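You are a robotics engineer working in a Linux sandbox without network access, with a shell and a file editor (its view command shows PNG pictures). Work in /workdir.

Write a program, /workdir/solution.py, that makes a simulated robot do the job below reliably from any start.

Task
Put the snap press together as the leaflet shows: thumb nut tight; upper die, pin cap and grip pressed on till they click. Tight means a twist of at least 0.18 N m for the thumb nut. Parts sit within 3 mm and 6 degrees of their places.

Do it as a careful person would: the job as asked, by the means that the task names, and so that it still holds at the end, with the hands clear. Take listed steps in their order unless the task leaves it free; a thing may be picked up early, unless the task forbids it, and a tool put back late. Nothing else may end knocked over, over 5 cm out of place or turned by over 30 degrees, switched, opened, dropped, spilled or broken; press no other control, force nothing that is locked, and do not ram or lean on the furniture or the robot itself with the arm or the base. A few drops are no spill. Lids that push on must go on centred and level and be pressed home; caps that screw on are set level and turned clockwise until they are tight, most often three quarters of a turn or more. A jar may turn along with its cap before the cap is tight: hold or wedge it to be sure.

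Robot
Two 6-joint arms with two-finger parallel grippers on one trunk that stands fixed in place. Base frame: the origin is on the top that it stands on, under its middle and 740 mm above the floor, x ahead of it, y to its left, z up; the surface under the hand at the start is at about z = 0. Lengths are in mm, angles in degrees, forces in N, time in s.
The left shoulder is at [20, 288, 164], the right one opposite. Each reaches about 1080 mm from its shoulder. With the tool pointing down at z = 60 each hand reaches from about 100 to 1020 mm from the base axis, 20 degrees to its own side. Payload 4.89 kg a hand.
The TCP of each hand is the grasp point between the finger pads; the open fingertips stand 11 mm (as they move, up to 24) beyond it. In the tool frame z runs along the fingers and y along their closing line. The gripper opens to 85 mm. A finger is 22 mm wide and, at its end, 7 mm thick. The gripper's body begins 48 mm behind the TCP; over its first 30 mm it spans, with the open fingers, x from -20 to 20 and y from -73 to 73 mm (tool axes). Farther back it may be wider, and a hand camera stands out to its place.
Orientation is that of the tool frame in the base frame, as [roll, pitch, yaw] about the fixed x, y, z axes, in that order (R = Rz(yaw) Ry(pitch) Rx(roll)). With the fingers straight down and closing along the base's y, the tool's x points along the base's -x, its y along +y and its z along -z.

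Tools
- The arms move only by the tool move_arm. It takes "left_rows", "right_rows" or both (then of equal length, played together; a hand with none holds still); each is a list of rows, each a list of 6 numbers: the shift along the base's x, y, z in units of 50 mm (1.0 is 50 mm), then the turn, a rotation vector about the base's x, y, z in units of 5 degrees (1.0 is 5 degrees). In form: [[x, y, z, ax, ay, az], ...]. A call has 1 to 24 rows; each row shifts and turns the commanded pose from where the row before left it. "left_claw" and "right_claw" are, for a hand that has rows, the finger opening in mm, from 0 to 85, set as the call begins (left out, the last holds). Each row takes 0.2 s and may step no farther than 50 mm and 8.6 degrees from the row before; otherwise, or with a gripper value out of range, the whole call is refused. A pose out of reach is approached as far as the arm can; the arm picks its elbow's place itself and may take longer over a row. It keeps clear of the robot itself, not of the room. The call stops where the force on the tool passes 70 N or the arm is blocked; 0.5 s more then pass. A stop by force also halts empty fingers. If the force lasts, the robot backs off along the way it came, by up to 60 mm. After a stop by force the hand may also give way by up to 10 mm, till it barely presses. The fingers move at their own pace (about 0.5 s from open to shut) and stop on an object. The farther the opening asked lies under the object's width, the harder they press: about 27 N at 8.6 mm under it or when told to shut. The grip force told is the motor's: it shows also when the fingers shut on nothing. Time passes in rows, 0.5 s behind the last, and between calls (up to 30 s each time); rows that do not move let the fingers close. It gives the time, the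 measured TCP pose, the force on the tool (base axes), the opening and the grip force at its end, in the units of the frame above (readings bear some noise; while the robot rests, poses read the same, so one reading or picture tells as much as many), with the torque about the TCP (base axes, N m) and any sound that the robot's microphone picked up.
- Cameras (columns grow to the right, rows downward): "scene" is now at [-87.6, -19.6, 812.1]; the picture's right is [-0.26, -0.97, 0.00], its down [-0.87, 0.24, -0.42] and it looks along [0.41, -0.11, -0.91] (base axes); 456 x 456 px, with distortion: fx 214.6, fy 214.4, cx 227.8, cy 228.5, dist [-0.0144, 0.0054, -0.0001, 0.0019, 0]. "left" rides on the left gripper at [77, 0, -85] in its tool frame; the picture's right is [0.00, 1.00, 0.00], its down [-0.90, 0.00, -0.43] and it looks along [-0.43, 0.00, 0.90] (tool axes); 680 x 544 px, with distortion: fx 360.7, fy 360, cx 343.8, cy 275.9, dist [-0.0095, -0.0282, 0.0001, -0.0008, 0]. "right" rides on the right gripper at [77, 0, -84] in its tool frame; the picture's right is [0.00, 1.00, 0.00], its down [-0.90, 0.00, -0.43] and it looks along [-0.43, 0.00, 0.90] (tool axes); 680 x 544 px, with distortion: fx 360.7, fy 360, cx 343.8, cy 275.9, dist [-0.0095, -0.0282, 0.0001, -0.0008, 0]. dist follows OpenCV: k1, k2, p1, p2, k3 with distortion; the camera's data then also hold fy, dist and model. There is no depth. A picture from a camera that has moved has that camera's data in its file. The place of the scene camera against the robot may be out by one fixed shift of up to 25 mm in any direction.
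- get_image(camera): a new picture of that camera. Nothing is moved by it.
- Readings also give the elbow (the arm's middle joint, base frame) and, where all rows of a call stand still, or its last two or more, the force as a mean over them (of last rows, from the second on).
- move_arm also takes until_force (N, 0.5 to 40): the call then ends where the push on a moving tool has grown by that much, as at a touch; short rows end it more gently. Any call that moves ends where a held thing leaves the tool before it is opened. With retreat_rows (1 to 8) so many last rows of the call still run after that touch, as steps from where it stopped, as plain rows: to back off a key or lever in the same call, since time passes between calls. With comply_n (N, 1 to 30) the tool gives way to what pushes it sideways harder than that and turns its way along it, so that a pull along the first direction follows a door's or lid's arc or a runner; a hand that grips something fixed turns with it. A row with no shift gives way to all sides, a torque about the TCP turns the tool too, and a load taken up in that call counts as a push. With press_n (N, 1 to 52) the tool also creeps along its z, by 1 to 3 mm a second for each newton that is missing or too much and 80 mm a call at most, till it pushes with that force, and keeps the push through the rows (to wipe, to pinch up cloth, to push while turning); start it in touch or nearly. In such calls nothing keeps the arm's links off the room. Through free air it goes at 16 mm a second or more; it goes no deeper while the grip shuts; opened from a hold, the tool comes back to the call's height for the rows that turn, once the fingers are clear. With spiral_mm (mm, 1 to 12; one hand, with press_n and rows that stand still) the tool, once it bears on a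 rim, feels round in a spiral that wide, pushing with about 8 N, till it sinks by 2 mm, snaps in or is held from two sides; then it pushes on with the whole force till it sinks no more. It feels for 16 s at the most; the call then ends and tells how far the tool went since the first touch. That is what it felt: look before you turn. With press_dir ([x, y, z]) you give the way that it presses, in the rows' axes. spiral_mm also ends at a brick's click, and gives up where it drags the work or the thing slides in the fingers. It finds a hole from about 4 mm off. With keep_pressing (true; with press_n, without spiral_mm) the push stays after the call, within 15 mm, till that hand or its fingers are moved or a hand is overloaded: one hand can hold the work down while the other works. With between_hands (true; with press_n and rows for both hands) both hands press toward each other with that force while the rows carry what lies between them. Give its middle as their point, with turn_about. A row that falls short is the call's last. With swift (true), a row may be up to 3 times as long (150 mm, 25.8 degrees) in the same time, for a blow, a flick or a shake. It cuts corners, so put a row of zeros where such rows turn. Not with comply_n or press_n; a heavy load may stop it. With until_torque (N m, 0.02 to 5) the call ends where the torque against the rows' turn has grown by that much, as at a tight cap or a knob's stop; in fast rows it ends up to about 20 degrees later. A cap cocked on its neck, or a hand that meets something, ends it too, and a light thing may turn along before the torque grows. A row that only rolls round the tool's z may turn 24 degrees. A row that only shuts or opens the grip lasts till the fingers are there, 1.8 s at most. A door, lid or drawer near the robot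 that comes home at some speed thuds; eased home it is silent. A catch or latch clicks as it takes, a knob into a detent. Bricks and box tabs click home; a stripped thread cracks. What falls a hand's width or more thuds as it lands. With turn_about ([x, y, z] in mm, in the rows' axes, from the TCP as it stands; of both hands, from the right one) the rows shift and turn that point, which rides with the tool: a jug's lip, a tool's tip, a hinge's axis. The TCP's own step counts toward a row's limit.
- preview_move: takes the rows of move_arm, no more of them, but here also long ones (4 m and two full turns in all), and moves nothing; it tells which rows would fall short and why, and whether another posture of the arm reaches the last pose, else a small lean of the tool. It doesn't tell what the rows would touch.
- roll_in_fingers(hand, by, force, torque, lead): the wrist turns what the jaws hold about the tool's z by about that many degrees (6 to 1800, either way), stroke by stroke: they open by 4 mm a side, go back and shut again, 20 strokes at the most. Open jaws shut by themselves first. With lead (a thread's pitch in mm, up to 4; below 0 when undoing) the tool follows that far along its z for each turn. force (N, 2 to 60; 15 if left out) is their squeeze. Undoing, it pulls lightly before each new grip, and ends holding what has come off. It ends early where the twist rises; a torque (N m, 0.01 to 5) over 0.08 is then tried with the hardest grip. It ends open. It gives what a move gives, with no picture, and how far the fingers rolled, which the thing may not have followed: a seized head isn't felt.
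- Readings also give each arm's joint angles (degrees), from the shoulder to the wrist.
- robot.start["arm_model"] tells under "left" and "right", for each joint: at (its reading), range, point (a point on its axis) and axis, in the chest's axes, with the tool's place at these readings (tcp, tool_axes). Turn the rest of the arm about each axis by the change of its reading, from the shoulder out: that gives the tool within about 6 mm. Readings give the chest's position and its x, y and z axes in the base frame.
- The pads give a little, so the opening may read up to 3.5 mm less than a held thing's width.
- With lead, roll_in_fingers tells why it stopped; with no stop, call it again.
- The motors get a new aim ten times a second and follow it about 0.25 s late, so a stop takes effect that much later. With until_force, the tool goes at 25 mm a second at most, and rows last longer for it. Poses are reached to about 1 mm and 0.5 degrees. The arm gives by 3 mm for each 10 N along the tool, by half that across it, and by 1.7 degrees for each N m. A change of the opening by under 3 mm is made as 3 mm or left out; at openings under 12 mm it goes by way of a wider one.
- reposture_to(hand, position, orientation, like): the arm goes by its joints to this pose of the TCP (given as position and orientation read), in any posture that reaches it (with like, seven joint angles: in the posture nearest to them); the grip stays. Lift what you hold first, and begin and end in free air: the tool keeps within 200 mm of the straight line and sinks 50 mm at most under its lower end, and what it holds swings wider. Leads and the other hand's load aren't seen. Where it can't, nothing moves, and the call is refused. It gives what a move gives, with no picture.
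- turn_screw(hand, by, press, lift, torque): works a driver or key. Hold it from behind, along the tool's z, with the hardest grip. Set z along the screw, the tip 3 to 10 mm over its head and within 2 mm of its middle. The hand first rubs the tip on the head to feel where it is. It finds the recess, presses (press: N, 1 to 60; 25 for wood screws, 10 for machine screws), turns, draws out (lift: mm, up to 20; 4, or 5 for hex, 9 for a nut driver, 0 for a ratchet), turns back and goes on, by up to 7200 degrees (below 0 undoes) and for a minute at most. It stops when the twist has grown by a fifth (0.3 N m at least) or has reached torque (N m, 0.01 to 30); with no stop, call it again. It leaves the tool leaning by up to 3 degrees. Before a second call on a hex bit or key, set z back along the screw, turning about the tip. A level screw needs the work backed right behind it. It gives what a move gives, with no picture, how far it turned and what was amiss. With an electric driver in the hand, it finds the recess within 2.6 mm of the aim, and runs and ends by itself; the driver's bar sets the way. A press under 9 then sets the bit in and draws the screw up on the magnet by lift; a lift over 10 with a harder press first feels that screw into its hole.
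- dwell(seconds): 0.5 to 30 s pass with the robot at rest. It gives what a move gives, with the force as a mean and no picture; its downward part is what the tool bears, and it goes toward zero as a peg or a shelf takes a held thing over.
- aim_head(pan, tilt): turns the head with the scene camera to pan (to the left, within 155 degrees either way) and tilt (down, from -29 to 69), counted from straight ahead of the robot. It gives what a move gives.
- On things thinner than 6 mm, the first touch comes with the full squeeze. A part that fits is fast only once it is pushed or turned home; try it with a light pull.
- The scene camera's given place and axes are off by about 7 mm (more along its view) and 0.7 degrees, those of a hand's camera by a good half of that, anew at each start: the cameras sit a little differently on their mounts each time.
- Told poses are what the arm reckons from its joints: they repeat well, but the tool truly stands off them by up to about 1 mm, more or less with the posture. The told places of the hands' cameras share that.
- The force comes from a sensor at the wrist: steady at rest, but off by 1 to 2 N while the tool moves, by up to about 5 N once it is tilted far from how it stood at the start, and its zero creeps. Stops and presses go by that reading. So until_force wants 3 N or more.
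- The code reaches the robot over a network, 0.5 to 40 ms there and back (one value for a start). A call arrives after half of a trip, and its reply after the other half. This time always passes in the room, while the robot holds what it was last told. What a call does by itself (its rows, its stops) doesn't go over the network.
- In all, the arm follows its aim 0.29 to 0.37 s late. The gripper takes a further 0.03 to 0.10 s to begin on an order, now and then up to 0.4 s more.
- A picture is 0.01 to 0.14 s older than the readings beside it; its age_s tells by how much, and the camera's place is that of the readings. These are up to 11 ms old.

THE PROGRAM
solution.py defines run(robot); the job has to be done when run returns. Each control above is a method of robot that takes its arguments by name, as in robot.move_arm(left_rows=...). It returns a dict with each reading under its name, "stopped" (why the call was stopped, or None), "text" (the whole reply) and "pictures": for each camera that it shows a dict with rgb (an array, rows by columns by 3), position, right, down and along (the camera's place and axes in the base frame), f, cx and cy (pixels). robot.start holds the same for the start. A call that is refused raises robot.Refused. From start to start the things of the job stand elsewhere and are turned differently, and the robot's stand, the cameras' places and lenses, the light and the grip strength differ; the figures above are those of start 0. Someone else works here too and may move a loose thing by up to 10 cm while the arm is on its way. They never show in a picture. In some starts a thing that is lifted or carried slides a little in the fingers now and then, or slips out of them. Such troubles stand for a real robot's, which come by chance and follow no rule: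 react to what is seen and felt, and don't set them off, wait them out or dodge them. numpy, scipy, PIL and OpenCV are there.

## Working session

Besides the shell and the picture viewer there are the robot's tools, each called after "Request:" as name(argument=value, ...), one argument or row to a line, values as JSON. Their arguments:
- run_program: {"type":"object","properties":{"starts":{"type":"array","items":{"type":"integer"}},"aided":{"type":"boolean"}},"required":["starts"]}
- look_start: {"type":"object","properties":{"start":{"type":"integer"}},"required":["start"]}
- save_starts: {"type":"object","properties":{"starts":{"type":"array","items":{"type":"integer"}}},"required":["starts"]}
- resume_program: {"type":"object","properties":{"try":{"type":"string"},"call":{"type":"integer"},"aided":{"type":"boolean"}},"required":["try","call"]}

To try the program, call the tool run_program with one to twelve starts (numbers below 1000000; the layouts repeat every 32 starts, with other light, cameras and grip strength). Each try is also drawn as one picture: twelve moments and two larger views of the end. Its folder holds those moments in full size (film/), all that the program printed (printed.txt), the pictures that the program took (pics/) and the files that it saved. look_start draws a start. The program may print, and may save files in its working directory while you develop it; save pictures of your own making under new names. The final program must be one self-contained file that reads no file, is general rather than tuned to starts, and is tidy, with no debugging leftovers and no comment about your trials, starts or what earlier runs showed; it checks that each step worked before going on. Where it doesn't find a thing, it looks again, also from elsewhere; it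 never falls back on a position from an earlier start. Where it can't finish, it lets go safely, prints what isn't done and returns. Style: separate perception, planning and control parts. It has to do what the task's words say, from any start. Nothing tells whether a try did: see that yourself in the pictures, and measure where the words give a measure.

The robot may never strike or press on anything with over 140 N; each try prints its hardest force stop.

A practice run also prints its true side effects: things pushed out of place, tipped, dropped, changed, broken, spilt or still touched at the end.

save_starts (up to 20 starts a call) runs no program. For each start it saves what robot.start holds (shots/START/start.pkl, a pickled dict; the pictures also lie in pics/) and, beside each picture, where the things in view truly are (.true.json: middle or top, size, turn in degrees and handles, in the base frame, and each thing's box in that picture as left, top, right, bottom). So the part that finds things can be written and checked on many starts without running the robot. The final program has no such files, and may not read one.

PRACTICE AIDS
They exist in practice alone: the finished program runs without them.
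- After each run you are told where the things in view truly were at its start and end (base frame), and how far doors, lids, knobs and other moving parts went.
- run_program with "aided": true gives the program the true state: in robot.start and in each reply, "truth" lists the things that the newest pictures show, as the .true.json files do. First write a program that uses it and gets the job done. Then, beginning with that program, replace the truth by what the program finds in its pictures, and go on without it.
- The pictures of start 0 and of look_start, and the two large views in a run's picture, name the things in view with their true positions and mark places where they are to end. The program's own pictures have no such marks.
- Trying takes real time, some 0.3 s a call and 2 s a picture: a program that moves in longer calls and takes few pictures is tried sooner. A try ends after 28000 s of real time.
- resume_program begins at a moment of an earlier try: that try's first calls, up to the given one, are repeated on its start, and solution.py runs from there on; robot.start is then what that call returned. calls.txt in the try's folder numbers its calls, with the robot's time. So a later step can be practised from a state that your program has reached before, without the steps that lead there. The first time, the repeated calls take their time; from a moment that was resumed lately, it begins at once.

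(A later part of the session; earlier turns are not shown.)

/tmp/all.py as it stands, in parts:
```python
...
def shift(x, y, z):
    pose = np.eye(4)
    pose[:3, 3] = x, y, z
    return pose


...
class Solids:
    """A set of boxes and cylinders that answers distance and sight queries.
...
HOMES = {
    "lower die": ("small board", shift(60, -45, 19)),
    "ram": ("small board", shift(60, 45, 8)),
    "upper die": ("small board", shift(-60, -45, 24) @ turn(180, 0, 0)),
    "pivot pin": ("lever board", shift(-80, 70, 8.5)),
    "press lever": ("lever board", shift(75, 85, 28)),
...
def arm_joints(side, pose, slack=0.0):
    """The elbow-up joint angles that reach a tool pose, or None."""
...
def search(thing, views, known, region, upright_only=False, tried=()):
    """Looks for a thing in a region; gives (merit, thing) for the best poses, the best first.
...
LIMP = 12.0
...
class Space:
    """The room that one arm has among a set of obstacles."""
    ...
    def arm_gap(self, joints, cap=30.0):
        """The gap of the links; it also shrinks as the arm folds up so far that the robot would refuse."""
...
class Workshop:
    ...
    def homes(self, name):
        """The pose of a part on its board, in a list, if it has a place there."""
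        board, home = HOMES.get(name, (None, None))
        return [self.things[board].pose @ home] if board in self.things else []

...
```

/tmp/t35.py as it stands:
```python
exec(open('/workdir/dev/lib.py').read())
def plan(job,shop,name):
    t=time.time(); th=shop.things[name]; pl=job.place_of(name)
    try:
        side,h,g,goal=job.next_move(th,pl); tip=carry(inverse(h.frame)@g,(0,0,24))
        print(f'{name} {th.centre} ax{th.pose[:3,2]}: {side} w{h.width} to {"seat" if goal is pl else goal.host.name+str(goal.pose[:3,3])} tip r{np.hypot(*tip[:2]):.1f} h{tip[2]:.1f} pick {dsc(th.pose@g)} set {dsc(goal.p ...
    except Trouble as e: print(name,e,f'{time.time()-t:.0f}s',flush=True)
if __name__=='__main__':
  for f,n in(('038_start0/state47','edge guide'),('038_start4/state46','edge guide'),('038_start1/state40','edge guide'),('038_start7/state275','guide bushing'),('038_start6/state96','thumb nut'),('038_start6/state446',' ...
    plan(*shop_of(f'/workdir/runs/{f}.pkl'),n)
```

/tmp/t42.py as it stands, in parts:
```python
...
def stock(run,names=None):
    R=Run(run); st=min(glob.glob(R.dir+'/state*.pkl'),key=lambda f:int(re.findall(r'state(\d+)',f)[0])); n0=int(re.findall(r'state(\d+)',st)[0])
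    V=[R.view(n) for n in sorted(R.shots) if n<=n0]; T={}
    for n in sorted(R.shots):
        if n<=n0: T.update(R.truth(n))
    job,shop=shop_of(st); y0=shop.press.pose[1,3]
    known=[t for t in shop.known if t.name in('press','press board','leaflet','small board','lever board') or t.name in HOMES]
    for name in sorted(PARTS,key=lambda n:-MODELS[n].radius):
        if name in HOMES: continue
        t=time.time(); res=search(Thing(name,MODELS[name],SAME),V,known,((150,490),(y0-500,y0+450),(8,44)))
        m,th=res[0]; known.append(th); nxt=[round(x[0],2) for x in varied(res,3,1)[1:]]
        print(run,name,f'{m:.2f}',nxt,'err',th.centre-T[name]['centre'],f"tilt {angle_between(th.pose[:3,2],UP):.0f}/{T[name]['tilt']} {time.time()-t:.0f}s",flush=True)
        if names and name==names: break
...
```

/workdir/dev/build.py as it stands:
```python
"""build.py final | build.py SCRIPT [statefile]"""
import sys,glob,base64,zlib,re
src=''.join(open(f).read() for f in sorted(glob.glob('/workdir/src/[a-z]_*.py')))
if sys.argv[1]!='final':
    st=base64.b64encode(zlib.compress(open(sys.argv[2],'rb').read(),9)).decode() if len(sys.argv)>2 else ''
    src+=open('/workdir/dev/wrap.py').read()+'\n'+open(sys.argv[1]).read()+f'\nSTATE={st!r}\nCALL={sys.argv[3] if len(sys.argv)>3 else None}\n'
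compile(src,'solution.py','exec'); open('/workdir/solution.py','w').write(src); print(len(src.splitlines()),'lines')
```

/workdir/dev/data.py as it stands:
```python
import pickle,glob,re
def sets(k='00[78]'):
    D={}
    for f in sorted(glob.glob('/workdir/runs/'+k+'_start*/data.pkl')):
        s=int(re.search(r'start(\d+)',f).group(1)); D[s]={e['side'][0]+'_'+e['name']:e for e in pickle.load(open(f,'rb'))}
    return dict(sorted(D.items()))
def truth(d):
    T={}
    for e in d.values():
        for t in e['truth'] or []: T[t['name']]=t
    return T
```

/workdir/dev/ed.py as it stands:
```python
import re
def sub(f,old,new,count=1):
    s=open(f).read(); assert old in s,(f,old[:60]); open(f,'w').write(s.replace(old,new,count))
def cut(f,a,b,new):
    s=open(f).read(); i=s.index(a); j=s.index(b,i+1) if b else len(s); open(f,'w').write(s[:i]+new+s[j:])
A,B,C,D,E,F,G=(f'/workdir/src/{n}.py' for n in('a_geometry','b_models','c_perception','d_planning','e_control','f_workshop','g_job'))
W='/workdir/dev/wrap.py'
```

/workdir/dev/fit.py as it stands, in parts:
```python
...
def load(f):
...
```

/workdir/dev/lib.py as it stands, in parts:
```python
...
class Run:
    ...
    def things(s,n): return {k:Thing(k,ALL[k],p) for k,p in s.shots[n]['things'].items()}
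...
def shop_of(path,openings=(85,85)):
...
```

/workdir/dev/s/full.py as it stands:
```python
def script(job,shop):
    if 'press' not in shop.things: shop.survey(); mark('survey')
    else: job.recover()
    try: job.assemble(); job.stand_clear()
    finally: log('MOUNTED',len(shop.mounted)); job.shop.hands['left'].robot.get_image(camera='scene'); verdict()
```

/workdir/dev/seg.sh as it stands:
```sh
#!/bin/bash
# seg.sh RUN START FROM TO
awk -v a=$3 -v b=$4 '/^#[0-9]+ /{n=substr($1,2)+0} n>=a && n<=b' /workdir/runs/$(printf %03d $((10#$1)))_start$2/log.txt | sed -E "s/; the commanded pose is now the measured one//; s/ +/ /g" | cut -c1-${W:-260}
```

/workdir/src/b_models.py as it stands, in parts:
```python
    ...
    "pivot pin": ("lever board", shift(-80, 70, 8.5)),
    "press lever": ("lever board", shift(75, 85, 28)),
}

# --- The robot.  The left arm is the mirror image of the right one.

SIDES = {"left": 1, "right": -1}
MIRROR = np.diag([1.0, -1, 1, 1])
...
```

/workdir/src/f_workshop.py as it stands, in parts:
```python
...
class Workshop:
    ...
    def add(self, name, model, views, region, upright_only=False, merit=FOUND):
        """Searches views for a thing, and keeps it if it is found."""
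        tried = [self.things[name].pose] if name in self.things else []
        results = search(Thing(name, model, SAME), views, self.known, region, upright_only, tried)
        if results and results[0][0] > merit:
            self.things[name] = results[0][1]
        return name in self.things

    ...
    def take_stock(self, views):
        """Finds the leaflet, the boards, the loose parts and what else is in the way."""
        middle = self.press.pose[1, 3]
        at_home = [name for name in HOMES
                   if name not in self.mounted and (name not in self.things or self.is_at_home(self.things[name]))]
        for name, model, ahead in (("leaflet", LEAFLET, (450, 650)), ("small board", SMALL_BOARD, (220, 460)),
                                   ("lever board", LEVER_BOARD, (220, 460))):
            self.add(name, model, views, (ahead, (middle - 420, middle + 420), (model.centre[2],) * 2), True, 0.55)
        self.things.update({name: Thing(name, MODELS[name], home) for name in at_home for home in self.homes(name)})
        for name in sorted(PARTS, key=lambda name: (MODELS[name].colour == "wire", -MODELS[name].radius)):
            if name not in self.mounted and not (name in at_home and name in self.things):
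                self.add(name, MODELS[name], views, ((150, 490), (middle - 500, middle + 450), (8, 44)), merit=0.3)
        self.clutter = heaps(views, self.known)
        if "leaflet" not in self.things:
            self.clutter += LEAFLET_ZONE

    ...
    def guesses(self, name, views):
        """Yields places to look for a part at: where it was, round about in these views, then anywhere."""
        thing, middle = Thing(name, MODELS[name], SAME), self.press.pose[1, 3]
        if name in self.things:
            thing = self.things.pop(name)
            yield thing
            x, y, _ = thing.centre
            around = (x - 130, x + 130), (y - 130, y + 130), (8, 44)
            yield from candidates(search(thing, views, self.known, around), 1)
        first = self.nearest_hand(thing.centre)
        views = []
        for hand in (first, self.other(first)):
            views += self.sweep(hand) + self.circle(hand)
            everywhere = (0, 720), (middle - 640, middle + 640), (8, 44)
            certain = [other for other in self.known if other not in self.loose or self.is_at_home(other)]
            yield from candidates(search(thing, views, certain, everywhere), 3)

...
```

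```bash
cd /workdir; python3 - <<'E'
import json,glob
for k in range(10,32):
    T={}
    for f in glob.glob(f'/workdir/shots/{k}/pics/*.true.json'):
        d=json.load(open(f)); d=d if isinstance(d,list) else d.get('things',d)
        T.update({t['name']:t for t in d})
    b=T.get('lever board',{})
    print(k,b.get('centre'),b.get('yaw'),*[f"{n[-5:]} {T[n]['centre']} t{T[n]['tilt']}" for n in('lever grip','edge guide') if n in T])
E
```

```text
10 None None  grip [329.0, -452.0, 12.0] t89 guide [330.0, -311.0, 29.0] t0
11 [344.0, -353.0, 15.0] -90.0  grip [309.0, -324.0, 20.0] t89 guide [379.0, -366.0, 25.0] t31
12 [340.0, -245.0, 15.0] -90.0  grip [251.0, -395.0, 12.0] t89 guide [308.0, -190.0, 25.0] t37
13 [345.0, -403.0, 15.0] -95.0  grip [336.0, -569.0, 12.0] t89 guide [344.0, -408.0, 29.0] t0
14 [340.0, -245.0, 15.0] -90.0  grip [296.0, -313.0, 20.0] t89 guide [360.0, -231.0, 29.0] t0
15 [340.0, -245.0, 15.0] -90.0 guide [340.0, -250.0, 29.0] t0
16 [334.0, -239.0, 15.0] -87.0  grip [281.0, -400.0, 12.0] t89 guide [334.0, -244.0, 29.0] t0
17 [339.0, -343.0, 15.0] -91.0  grip [346.0, -473.0, 17.0] t81 guide [339.0, -348.0, 29.0] t0
18 [340.0, -245.0, 15.0] -90.0  grip [299.0, -290.0, 20.0] t89 guide [339.0, -375.0, 15.0] t10
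19 [345.0, -257.0, 15.0] -95.0  grip [319.0, -390.0, 16.0] t82 guide [345.0, -262.0, 29.0] t0
20 [340.0, -245.0, 15.0] -90.0  grip [354.0, -405.0, 12.0] t89 guide [326.0, -228.0, 29.0] t0
21 [339.0, -385.0, 15.0] -83.0  grip [311.0, -510.0, 17.0] t80 guide [340.0, -390.0, 29.0] t0
22 [340.0, -245.0, 15.0] -90.0  grip [284.0, -337.0, 20.0] t89 guide [340.0, -250.0, 29.0] t0
23 None None  grip [263.0, -318.0, 44.0] t0 guide [343.0, -263.0, 29.0] t0
24 [344.0, -355.0, 15.0] -90.0  grip [364.0, -524.0, 12.0] t89 guide [352.0, -339.0, 29.0] t0
25 [340.0, -245.0, 15.0] -90.0  grip [275.0, -348.0, 19.0] t87 guide [340.0, -250.0, 29.0] t0
26 [340.0, -245.0, 15.0] -90.0  grip [274.0, -385.0, 15.0] t96 guide [340.0, -250.0, 29.0] t0
27 None None  grip [305.0, -417.0, 17.0] t98 guide [340.0, -300.0, 29.0] t0
28 [340.0, -295.0, 15.0] -90.0 guide [340.0, -300.0, 29.0] t0
29 [340.0, -345.0, 15.0] -90.0  grip [262.0, -318.0, 20.0] t89 guide [340.0, -350.0, 29.0] t0
30 None None  grip [254.0, -346.0, 19.0] t90 guide [363.0, -316.0, 26.0] t9
31 [340.0, -245.0, 15.0] -90.0  grip [290.0, -336.0, 20.0] t89 guide [363.0, -324.0, 24.0] t9
```

```bash
cd /workdir; cat > /tmp/e3.py <<'EOF'
exec(open('/workdir/dev/ed.py').read())
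sub(B,'''    "press lever": ("lever board", shift(75, 85, 28)),
}
''','''    "press lever": ("lever board", shift(75, 85, 28)),
    "lever grip": ("lever board", shift(-80, -70, 8)),
}
# These sit so snugly there that they are taken to be at home till a close look tells otherwise.
NESTED = "lower die", "ram", "upper die", "pivot pin", "press lever"
''')
sub(F,'at_home = [name for name in HOMES','at_home = [name for name in NESTED')
sub(F,'tried = [self.things[name].pose] if name in self.things else []','tried = self.homes(name) + [thing.pose for thing in self.known if thing.name == name]')
sub(F,'(8, 44)), merit=0.3)','(8, 44)))')
sub(F,'search(thing, views, certain, everywhere), 3)','search(thing, views, certain, everywhere, tried=self.homes(name)), 3)')
EOF
python3 /tmp/e3.py && python3 dev/build.py dev/s/full.py; export OMP_NUM_THREADS=1
sed -i 's/or t.name in HOMES/or t.name in NESTED/; s/if name in HOMES: continue/if name in NESTED: continue/; s/(y0-500,y0+450),(8,44)))/(y0-500,y0+450),(8,44)),tried=shop.homes(name))/' /tmp/t42.py
cat > /tmp/t70.py <<'EOF'
exec(open('/tmp/t35.py').read().split("if __name__")[0])
for a in sys.argv[1:]:
    f,n=a.split(':'); job,shop=shop_of(f'/workdir/runs/{f}.pkl'); print(f,end=' '); plan(job,shop,n); print('   daring',job.daring) if job.daring else 0
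EOF
(python3 /tmp/t42.py "lever grip" 040_start87 > /tmp/o1.txt 2>&1; python3 /tmp/t70.py "040_start64/state47:edge guide" "040_start75/state73:edge guide" "040_start64/state203:thumb nut" "040_start87/state428:upper die" >> /tmp/o1.txt 2>&1 ) &
python3 /tmp/t70.py "040_start68/state40:edge guide" "040_start92/state40:edge guide" "040_start75/state40:edge guide" "040_start76/state47:edge guide" "040_start82/state40:edge guide" "040_start85/state41:edge guide" "040_start94/state40:edge guide" "040_start70/state40:edge guide"; wait; cat /tmp/o1.txt
```

```text
2770 lines
040_start68/state40 edge guide [ 335.04 -306.36   18.99] ax[ 0.02 -0.18  0.98]: right w4 to seat tip r4.9 h21.7 pick h-106 t20 camdn set h-180 t30 camdn 6s
040_start92/state40 edge guide [ 342.27 -300.57   18.39] ax[-0.02  0.    1.  ]: right w4 to seat tip r7.0 h20.4 pick h88 t30 camdn set h0 t30 camdn 0s
040_start75/state40 edge guide there is no way to take the edge guide 151s
   daring 2
040_start76/state47 edge guide [ 313.18 -191.53   18.48] ax[-0.61  0.1   0.78]: right w4 to lever board[ 275.05 -247.09   16.93] tip r1.6 h44.0 pick h-10 t38 camup set h-90 t30 camdn 55s
040_start82/state40 edge guide [ 336.74 -376.41    5.59] ax[ 0.01 -0.13  0.99]: right w4 to seat tip r7.0 h20.4 pick h176 t30 camdn set h-0 t30 camdn 0s
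040_start85/state41 edge guide [ 338.47 -390.99   21.18] ax[-0.02 -0.01  1.  ]: right w4 to seat tip r7.0 h20.4 pick h95 t31 camdn set h-0 t30 camdn 0s
040_start94/state40 edge guide [ 363.11 -316.81   17.25] ax[-0.03 -0.16  0.99]: right w4 to seat tip r7.6 h21.7 pick h-113 t11 camup set h180 t20 camup 1s
040_start70/state40 edge guide [ 374.71 -300.93   19.3 ] ax[-0.04 -0.    1.  ]: right w4 to seat tip r7.0 h26.9 pick h83 t30 camdn set h0 t30 camdn 1s
040_start87 edge guide 0.69 [np.float64(0.44)] err [ 0.99 -1.6  -9.08] tilt 4/0 18s
040_start87 lever grip 0.63 [np.float64(0.37), np.float64(0.33)] err [ 1.3  -0.3   1.23] tilt 0/0 13s
040_start64/state47 edge guide [ 306.25 -357.75   19.14] ax[-0.63  0.04  0.78]: right w28.1 to press[454.64 362.68   8.93] tip r6.0 h62.4 pick h-53 t14 camdn set h45 t10 camdn 59s
040_start75/state73 edge guide [ 373.39 -364.38   22.65] ax[ 1.   -0.01 -0.03]: right w4.85 to small board[297.35 181.09  21.66] tip r8.0 h6.4 pick h98 t10 camdn set h17 t36 camdn 55s
040_start64/state203 thumb nut [ 276.67 -161.24   26.17] ax[-0. -0.  1.]: right w28 to seat tip r0.5 h3.9 pick h10 t10 camdn set h10 t10 camdn 41s
   daring 1
040_start87/state428 upper die [272.96 230.98  15.49] ax[-0.  0. -1.]: left w14 to small board[267.23 229.98  16.45] tip r2.6 h3.1 pick h153 t60 camup set h7 t139 camup 47s
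   daring 1
```

```bash
cd /workdir; export OMP_NUM_THREADS=1; (python3 /tmp/t63.py "edge guide" 92 64 82 94 87 > /tmp/o1.txt 2>&1 &) ; python3 /tmp/t63.py "thumb nut" 64 70; python3 /tmp/t63.py "lower die" 67 64;  python3 /tmp/t63.py "press lever" 87 68; sleep 20; cat /tmp/o1.txt; W=250 dev/seg.sh 40 95 240 330 | grep -v "^#[0-9]* t[0-9]* ==" | head -40
```

```text
040_start64 152 [-1.36  1.38 15.78] [ 1.05 -0.32] s0.47/0.55 || [-1.02  0.35 18.41] [0.12 0.11] s0.68/0.55  2.16 F
040_start64 311 [ 3.14 -1.36 17.67] [-1.45  1.81] s0.50/0.64 || [ 2.94 -2.68 18.18] [-1.54  1.76] s0.54/0.60  5.21 F
040_start70 119 [-1.38  0.27 20.24] [-0.04 -1.37] s0.66/0.63 || [-1.45 -0.1  19.85] [-0.08 -1.86] s0.68/0.61  -0.10 
040_start67 480 [ 3.77  0.55 19.62] [ 2.27 -6.54] s0.36/0.60 || [ 3.84  0.51 19.6 ] [ 2.21 -6.46] s0.37/0.60 []
040_start64 496 [ 0.86 -0.51 15.56] [-0.26 -0.39] s0.57/0.56 || [ 0.86 -0.51 15.57] [-0.22 -0.45] s0.57/0.56  -0.17 
040_start87 603 [-0.79 -1.02 27.28] [2.04 0.91 0.22] s0.61/0.61 || [-0.64 -1.   27.39] [1.98 0.84 0.36] s0.62/0.62  24.61 
040_start87 614 [-1.7  -0.38 30.92] [-0.03 -0.33 -0.04] s0.48/0.58 || [ 0.2   0.02 31.51] [-0.06 -0.24 -0.17] s0.59/0.62  24.61 
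040_start87 646 [-1.5   0.98 31.05] [0.26 0.15 0.19] s0.46/0.56 || [-0.19  1.18 31.4 ] [0.15 0.19 0.21] s0.51/0.57  24.34 
040_start68 492 [-0.25  0.75 31.1 ] [-0.11  0.34 -0.12] s0.65/0.64 || [-0.21  0.55 31.02] [-0.12  0.19 -0.12] s0.65/0.64  -0.11 
040_start92 69 [-0.94 -4.33 24.47] [0.12 1.53 2.22] s0.29/0.60 || [-0.53 -4.2  24.54] [0.11 1.7  2.31] s0.30/0.60 []
040_start64 104 [-0.99  0.19 25.28] [ 0.08 -0.06  1.15] s0.57/0.52 || [-1.03  0.15 25.36] [ 0.11 -0.09  1.21] s0.58/0.51  10.23 
040_start82 70 [-1.71 -0.83 23.11] [-0.79  0.18 -0.21] s0.54/0.50 || [-1.82 -0.82 22.82] [-0.84  0.13 -0.62] s0.60/0.50  -0.00 
040_start94 73 [ 1.51 -1.35 20.65] [-0.47 -3.12 -0.3 ] s0.67/0.60 || [ 1.43 -1.52 20.64] [-0.35 -3.13 -0.24] s0.67/0.61  0.12 F
040_start87 71 [ 1.11 -0.55 23.11] [-0.22 -0.41  1.47] s0.51/0.60 || [ 1.06 -0.58 23.07] [-0.19 -0.42  1.5 ] s0.52/0.60  0.86 F
#241 t508 picked lower die opening 18.8 cpu 1s
#252 t533 press [0.61, 0.63, 0.61] [329.7 28.96 -0. -0.03 0.02 0.15] [329.0, 30.0, 98.0]
#252 t533 gauge 0.59 h130 t60 camup views 3 d[ 0.55 -0.01 -3.24] r[0. 0.43 0.01] slack [0. 0. 0.] [-1.28 -0.04 0.54] [-1.08 0.06 1.3 ] lower die c[330.76 -8.88 62.3 ] ax[ 0.01 -0. 1. ] err[ 0.76 -0.88 0.3 ] tilt 0 | host [0. 0. 0.]
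#256 t540 [move_arm] {'until_force': 6} l:p[336.2 -13.8 65.8] F[-2.1 0.2 3.3] T[-0.2 -0.28 -0.17] o18.8 g24.4 stop=stopped in row 8 (left hand): ASKED 
#256 t540 slide left 0.24 F[-2.1 0.2 3.3] off [-0.26 -0.11 0.24 -0.16 0.09 0.03]
#262 t546 inspect [0.59, 0.62] off [-0.32 0.17 -0.11] lower die c[329.58 -5.9 43.36] ax[ 0. -0. 1.] err[ 0.58 -0.9 -0.64] tilt 0
#262 t546 DONE lower die
#268 t556 search 0.72 guide bushing c[260.7 329.22 26.3 ] ax[ 0. -0. 1.] err[ 0.7 -0.78 -0.7 ] tilt 0 2s
#268 t556 plan left w30.5 to seat tip r0.0 h29.7 pick h90 t0 camdn 2s
#271 t566 follow 0.62 d[-1.03 0.99 1.01] guide bushing c[259.67 330.2 27.31] ax[-0. -0. 1.] err[-0.33 0.2 0.31] tilt 0
#277 t571 follow 0.62 d[-0.14 -0.09 0.36] guide bushing c[259.52 330.11 27.67] ax[-0. -0. 1.] err[-0.48 0.11 0.67] tilt 0
#287 t581 TROUBLE guide bushing : the guide bushing didn't come with the fingers @ ['step', 'mount', 'fetch', 'pick'] l:[259.6 330.3 90.2] h21 t0 camdn o38.8 F[ 0.1 0.3 -0.2] r:[278.7 -21.1 128.2] h15 t59 camdn o85.2 F[-2.2 2.4 -0.7]
#292 t588 press [0.6] [329.62 29.26 0.39 -0. -0. 0.14] [329.0, 30.0, 98.0]
#298 t595 search 0.72 guide bushing c[260.53 329.14 26.12] ax[-0. 0. 1.] err[ 0.53 -0.86 -0.88] tilt 0 3s
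#298 t595 plan left w30.5 to seat tip r0.0 h29.7 pick h-35 t0 camdn 1s
#301 t602 follow 0.62 d[-0.17 1.04 1.07] guide bushing c[260.36 330.18 27.19] ax[-0. 0. 1.] err[0.36 0.18 0.19] tilt 0
#307 t609 follow 0.62 d[-0.4 0.05 0.46] guide bushing c[259.96 330.23 27.65] ax[-0. 0. 1.] err[-0.04 0.23 0.65] tilt 0
#310 t613 picked guide bushing opening 30.5 cpu 0s
#318 t627 press [0.65, 0.67] [329.27 29.41 0.83 0.04 -0.02 0.22] [329.0, 30.0, 98.0]
#318 t627 gauge 0.60 h-40 t0 camdn views 2 d[-0.67 -0.52 -0.19] r[-0.03 0.07 0. ] slack [0. 0. 0.] [-1.18 0.6 -0.23] guide bushing c[329.88 -6.32 153.93] ax[-0. 0. 1.] err[-0.12 -0.32 0.93] tilt 0 | host [0. 0. 0.]
#320 t637 [move_arm] {'until_force': 6} l:p[329.2 -5.1 156.7] F[-0.5 0. 1.1] T[-0.02 -0.07 0.01] o30.5 g24.1 stop=stopped in row 15 (left hand): ASKED 
#320 t637 slide left 0.33 F[-0.5 0. 1.1] off [ 0.06 -0.28 0.33 -0.12 -0.13 0.08]
#326 t643 inspect [0.59, 0.6] off [0.26 0.11 0.02] guide bushing c[329.61 -5.57 121.32] ax[-0. 0. 1.] err[-0.39 -0.57 0.32] tilt 0
#326 t643 DONE guide bushing
```

```bash
cd /workdir; sed -n 272,292p runs/040_start95/calls.txt | cut -c1-250; ls runs/040_start95
```

```text
272 567.5 s move_arm
273 568.4 s move_arm
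274 569.2 s move_arm
275 570.1 s move_arm
276 570.9 s move_arm
277 570.9 s get_image
278 571.9 s move_arm
279 572.8 s move_arm
280 573.6 s move_arm
281 574.4 s move_arm
282 575.5 s move_arm
283 576.5 s move_arm
284 577.5 s move_arm
285 578.6 s move_arm
286 579.6 s move_arm
287 580.8 s move_arm
288 582.1 s move_arm
289 583.3 s move_arm
290 586.7 s move_arm
291 587.6 s move_arm
292 587.6 s get_image
calls.txt
film
film.png
log.txt
pics
printed.txt
shots.pkl
solution.py
state220.pkl
state241.pkl
state262.pkl
state287.pkl
state310.pkl
state326.pkl
state348.pkl
state370.pkl
state389.pkl
state40.pkl
state413.pkl
state433.pkl
state460.pkl
state494.pkl
state512.pkl
state537.pkl
state556.pkl
state56.pkl
state579.pkl
state599.pkl
state633.pkl
state655.pkl
state688.pkl
state78.pkl
state96.pkl
tiles0.jpg
tiles1.jpg
tiles2.jpg
tiles3.jpg
tiles4.jpg
```

```bash
cd /workdir; cat > solution.py <<'EOF'
def run(robot):
    r=robot.start
    print(r.get('left_position'),r['left_opening'],r['left_grip_force'],r['left_contact_force'])
    for k in range(3):
        r=robot.move_arm(left_rows=[[0]*6]*(1 if k==0 else 2),**({'left_claw':0.0} if k==0 else {}))
        print(r['t'],r['left_position'],r['left_opening'],r['left_grip_force'],r['left_contact_force'],r['stopped'])
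    print(r['text'][:600])
    robot.get_image(camera='left')
EOF
```

```text
(no output)
```

Request:
resume_program(
  try="040_start95",
  call=281,
  aided=true,
)

```text
start 95: the program ran to its end; ended at 578 s after 4 calls; force stops 0; side effects: none; picture: runs/043_start95/film.png
truly, at the start (base frame, mm): lower die middle [397.0, 220.0, 31.0], turned 87.0 degrees; edge guide middle [363.0, -324.0, 24.0], turned -4.0 degrees; guide bushing middle [260.0, 330.0, 27.0], turned 59.0 degrees; return spring middle [381.0, 368.0, 13.0], turned 98.0 degrees; ram middle [402.0, 310.0, 53.0], turned 87.0 degrees; press lever middle [415.0, -230.0, 40.0], turned -90.0 degrees; pivot pin middle [260.0, -175.0, 34.0], turned 90.0 degrees; thumb nut middle [283.0, 398.0, 8.0], turned -30.0 degrees; upper die middle [277.0, 227.0, 16.0], turned 87.0 degrees; lever grip middle [290.0, -336.0, 20.0], turned 87.0 degrees; press leaflet middle [596.0, -223.0, 133.0], turned -92.0 degrees; press frame middle [330.0, 30.0, 98.0], turned -90.0 degrees; small neck band middle [500.0, 347.0, 2.0], its own corners [[465.0, 268.0, 1.0], [531.0, 267.0, 1.0], [534.0, 268.0, 2.0], [468.0, 268.0, 3.0]], 56% lying open; lever board middle [340.0, -245.0, 15.0], turned -90.0 degrees; small parts board middle [340.0, 268.0, 15.0], turned -93.0 degrees
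truly, at the end (base frame, mm): lower die middle [329.0, -5.0, 44.0], turned 55.0 degrees; edge guide middle [324.0, 35.0, 41.0], turned -89.0 degrees; guide bushing middle [260.0, 330.0, 27.0], turned 59.0 degrees; return spring middle [381.0, 368.0, 13.0], turned 98.0 degrees; ram middle [402.0, 310.0, 53.0], turned 87.0 degrees; press lever middle [415.0, -230.0, 40.0], turned -90.0 degrees; thumb nut middle [259.0, 35.0, 42.0], turned 169.0 degrees; upper die middle [277.0, 227.0, 16.0], turned 87.0 degrees; press frame middle [329.0, 30.0, 98.0], turned -90.0 degrees; small parts board middle [340.0, 268.0, 15.0], turned -93.0 degrees; grey cardigan middle [295.0, 559.0, 28.0], its own corners (two of the hem, then the upper outer ends) [[303.0, 633.0, 3.0], [365.0, 480.0, 3.0], [294.0, 504.0, 5.0], [238.0, 561.0, 2.0]], the middle of its top edge [353.0, 586.0, 2.0], 16% lying open; small neck band middle [500.0, 347.0, 2.0], its own corners [[465.0, 268.0, 1.0], [531.0, 267.0, 1.0], [534.0, 268.0, 2.0], [468.0, 268.0, 3.0]], 56% lying open; lever board middle [340.0, -245.0, 15.0], turned -90.0 degrees; press leaflet middle [596.0, -223.0, 133.0], turned -92.0 degrees
[260.1, 330.7, 75.0] 41.2 0.1 [-0.4, -0.2, 0.8]
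575.5 [259.3, 330.2, 75.1] 0.0 14.4 [-0.2, 0.1, 0.7] None
576.5 [259.3, 330.3, 75.1] 0.0 13.9 [-0.2, 0.2, 0.8] None
577.5 [259.3, 330.3, 75.1] 0.0 14.3 [-0.2, 0.0, 0.8] None
t: 577.5
left_position: [259.3, 330.3, 75.1]
left_orientation: [-179.9, 0.2, -140.1]
left_contact_force: [-0.2, 0.0, 0.8]
left_mean force: [-0.2, 0.21, 0.75]
left_wrist_torque: [0.0, -0.02, 0.0]
left_opening: 0.0
left_grip_force: 14.3
left_joint angles: [-13.5, -42.1, 0.0, 156.6, 114.8, 90.0, 26.4]
left_elbow: [-215.1, 346.9, 480.1]
right_position: [278.9, -21.2, 128.1]
right_orientation: [-179.4, 59.4, -164.2]
right_contact_force: [-2.3, 2.5, -0.6]
right_mean force: [-2.21, 2.43, -0.59]
right_wrist_torque: [-0.07, -0.26, -0.44]
right_opening: 85.2
right_grip_force: 0.2
right_joint angles: [64
```

```bash
cd /workdir; export OMP_NUM_THREADS=1; cat > /tmp/t71.py <<'EOF'
exec(open('/workdir/dev/lib.py').read())
for z in (90,80,75.1,70,61):
    P=shift(259.3,330.3,z); P[:3,:3]=Rotation.from_euler('xyz',[-179.9,0.2,-140.1],degrees=True).as_matrix()
    j=arm_joints('left',P,LIMP); print(z,j,Space('left',Solids(),40).arm_gap(j,60))
EOF
python3 /tmp/t71.py; python3 dev/build.py dev/s/full.py
```

```text
90 [-13.59 -43.98 154.63 110.87  90.    26.31] -5.629482306155481
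80 [-13.59 -42.77 155.96 113.41  90.    26.31] -11.412177575093637
75.1 [-13.59 -42.11 156.61 114.73  90.    26.31] -13.24858230578964
70 [-13.59 -41.36 157.29 116.15  90.    26.31] -14.445456990068962
61 [-13.59 -39.89 158.46 118.8   90.    26.31] -14.75778126194841
2770 lines
```

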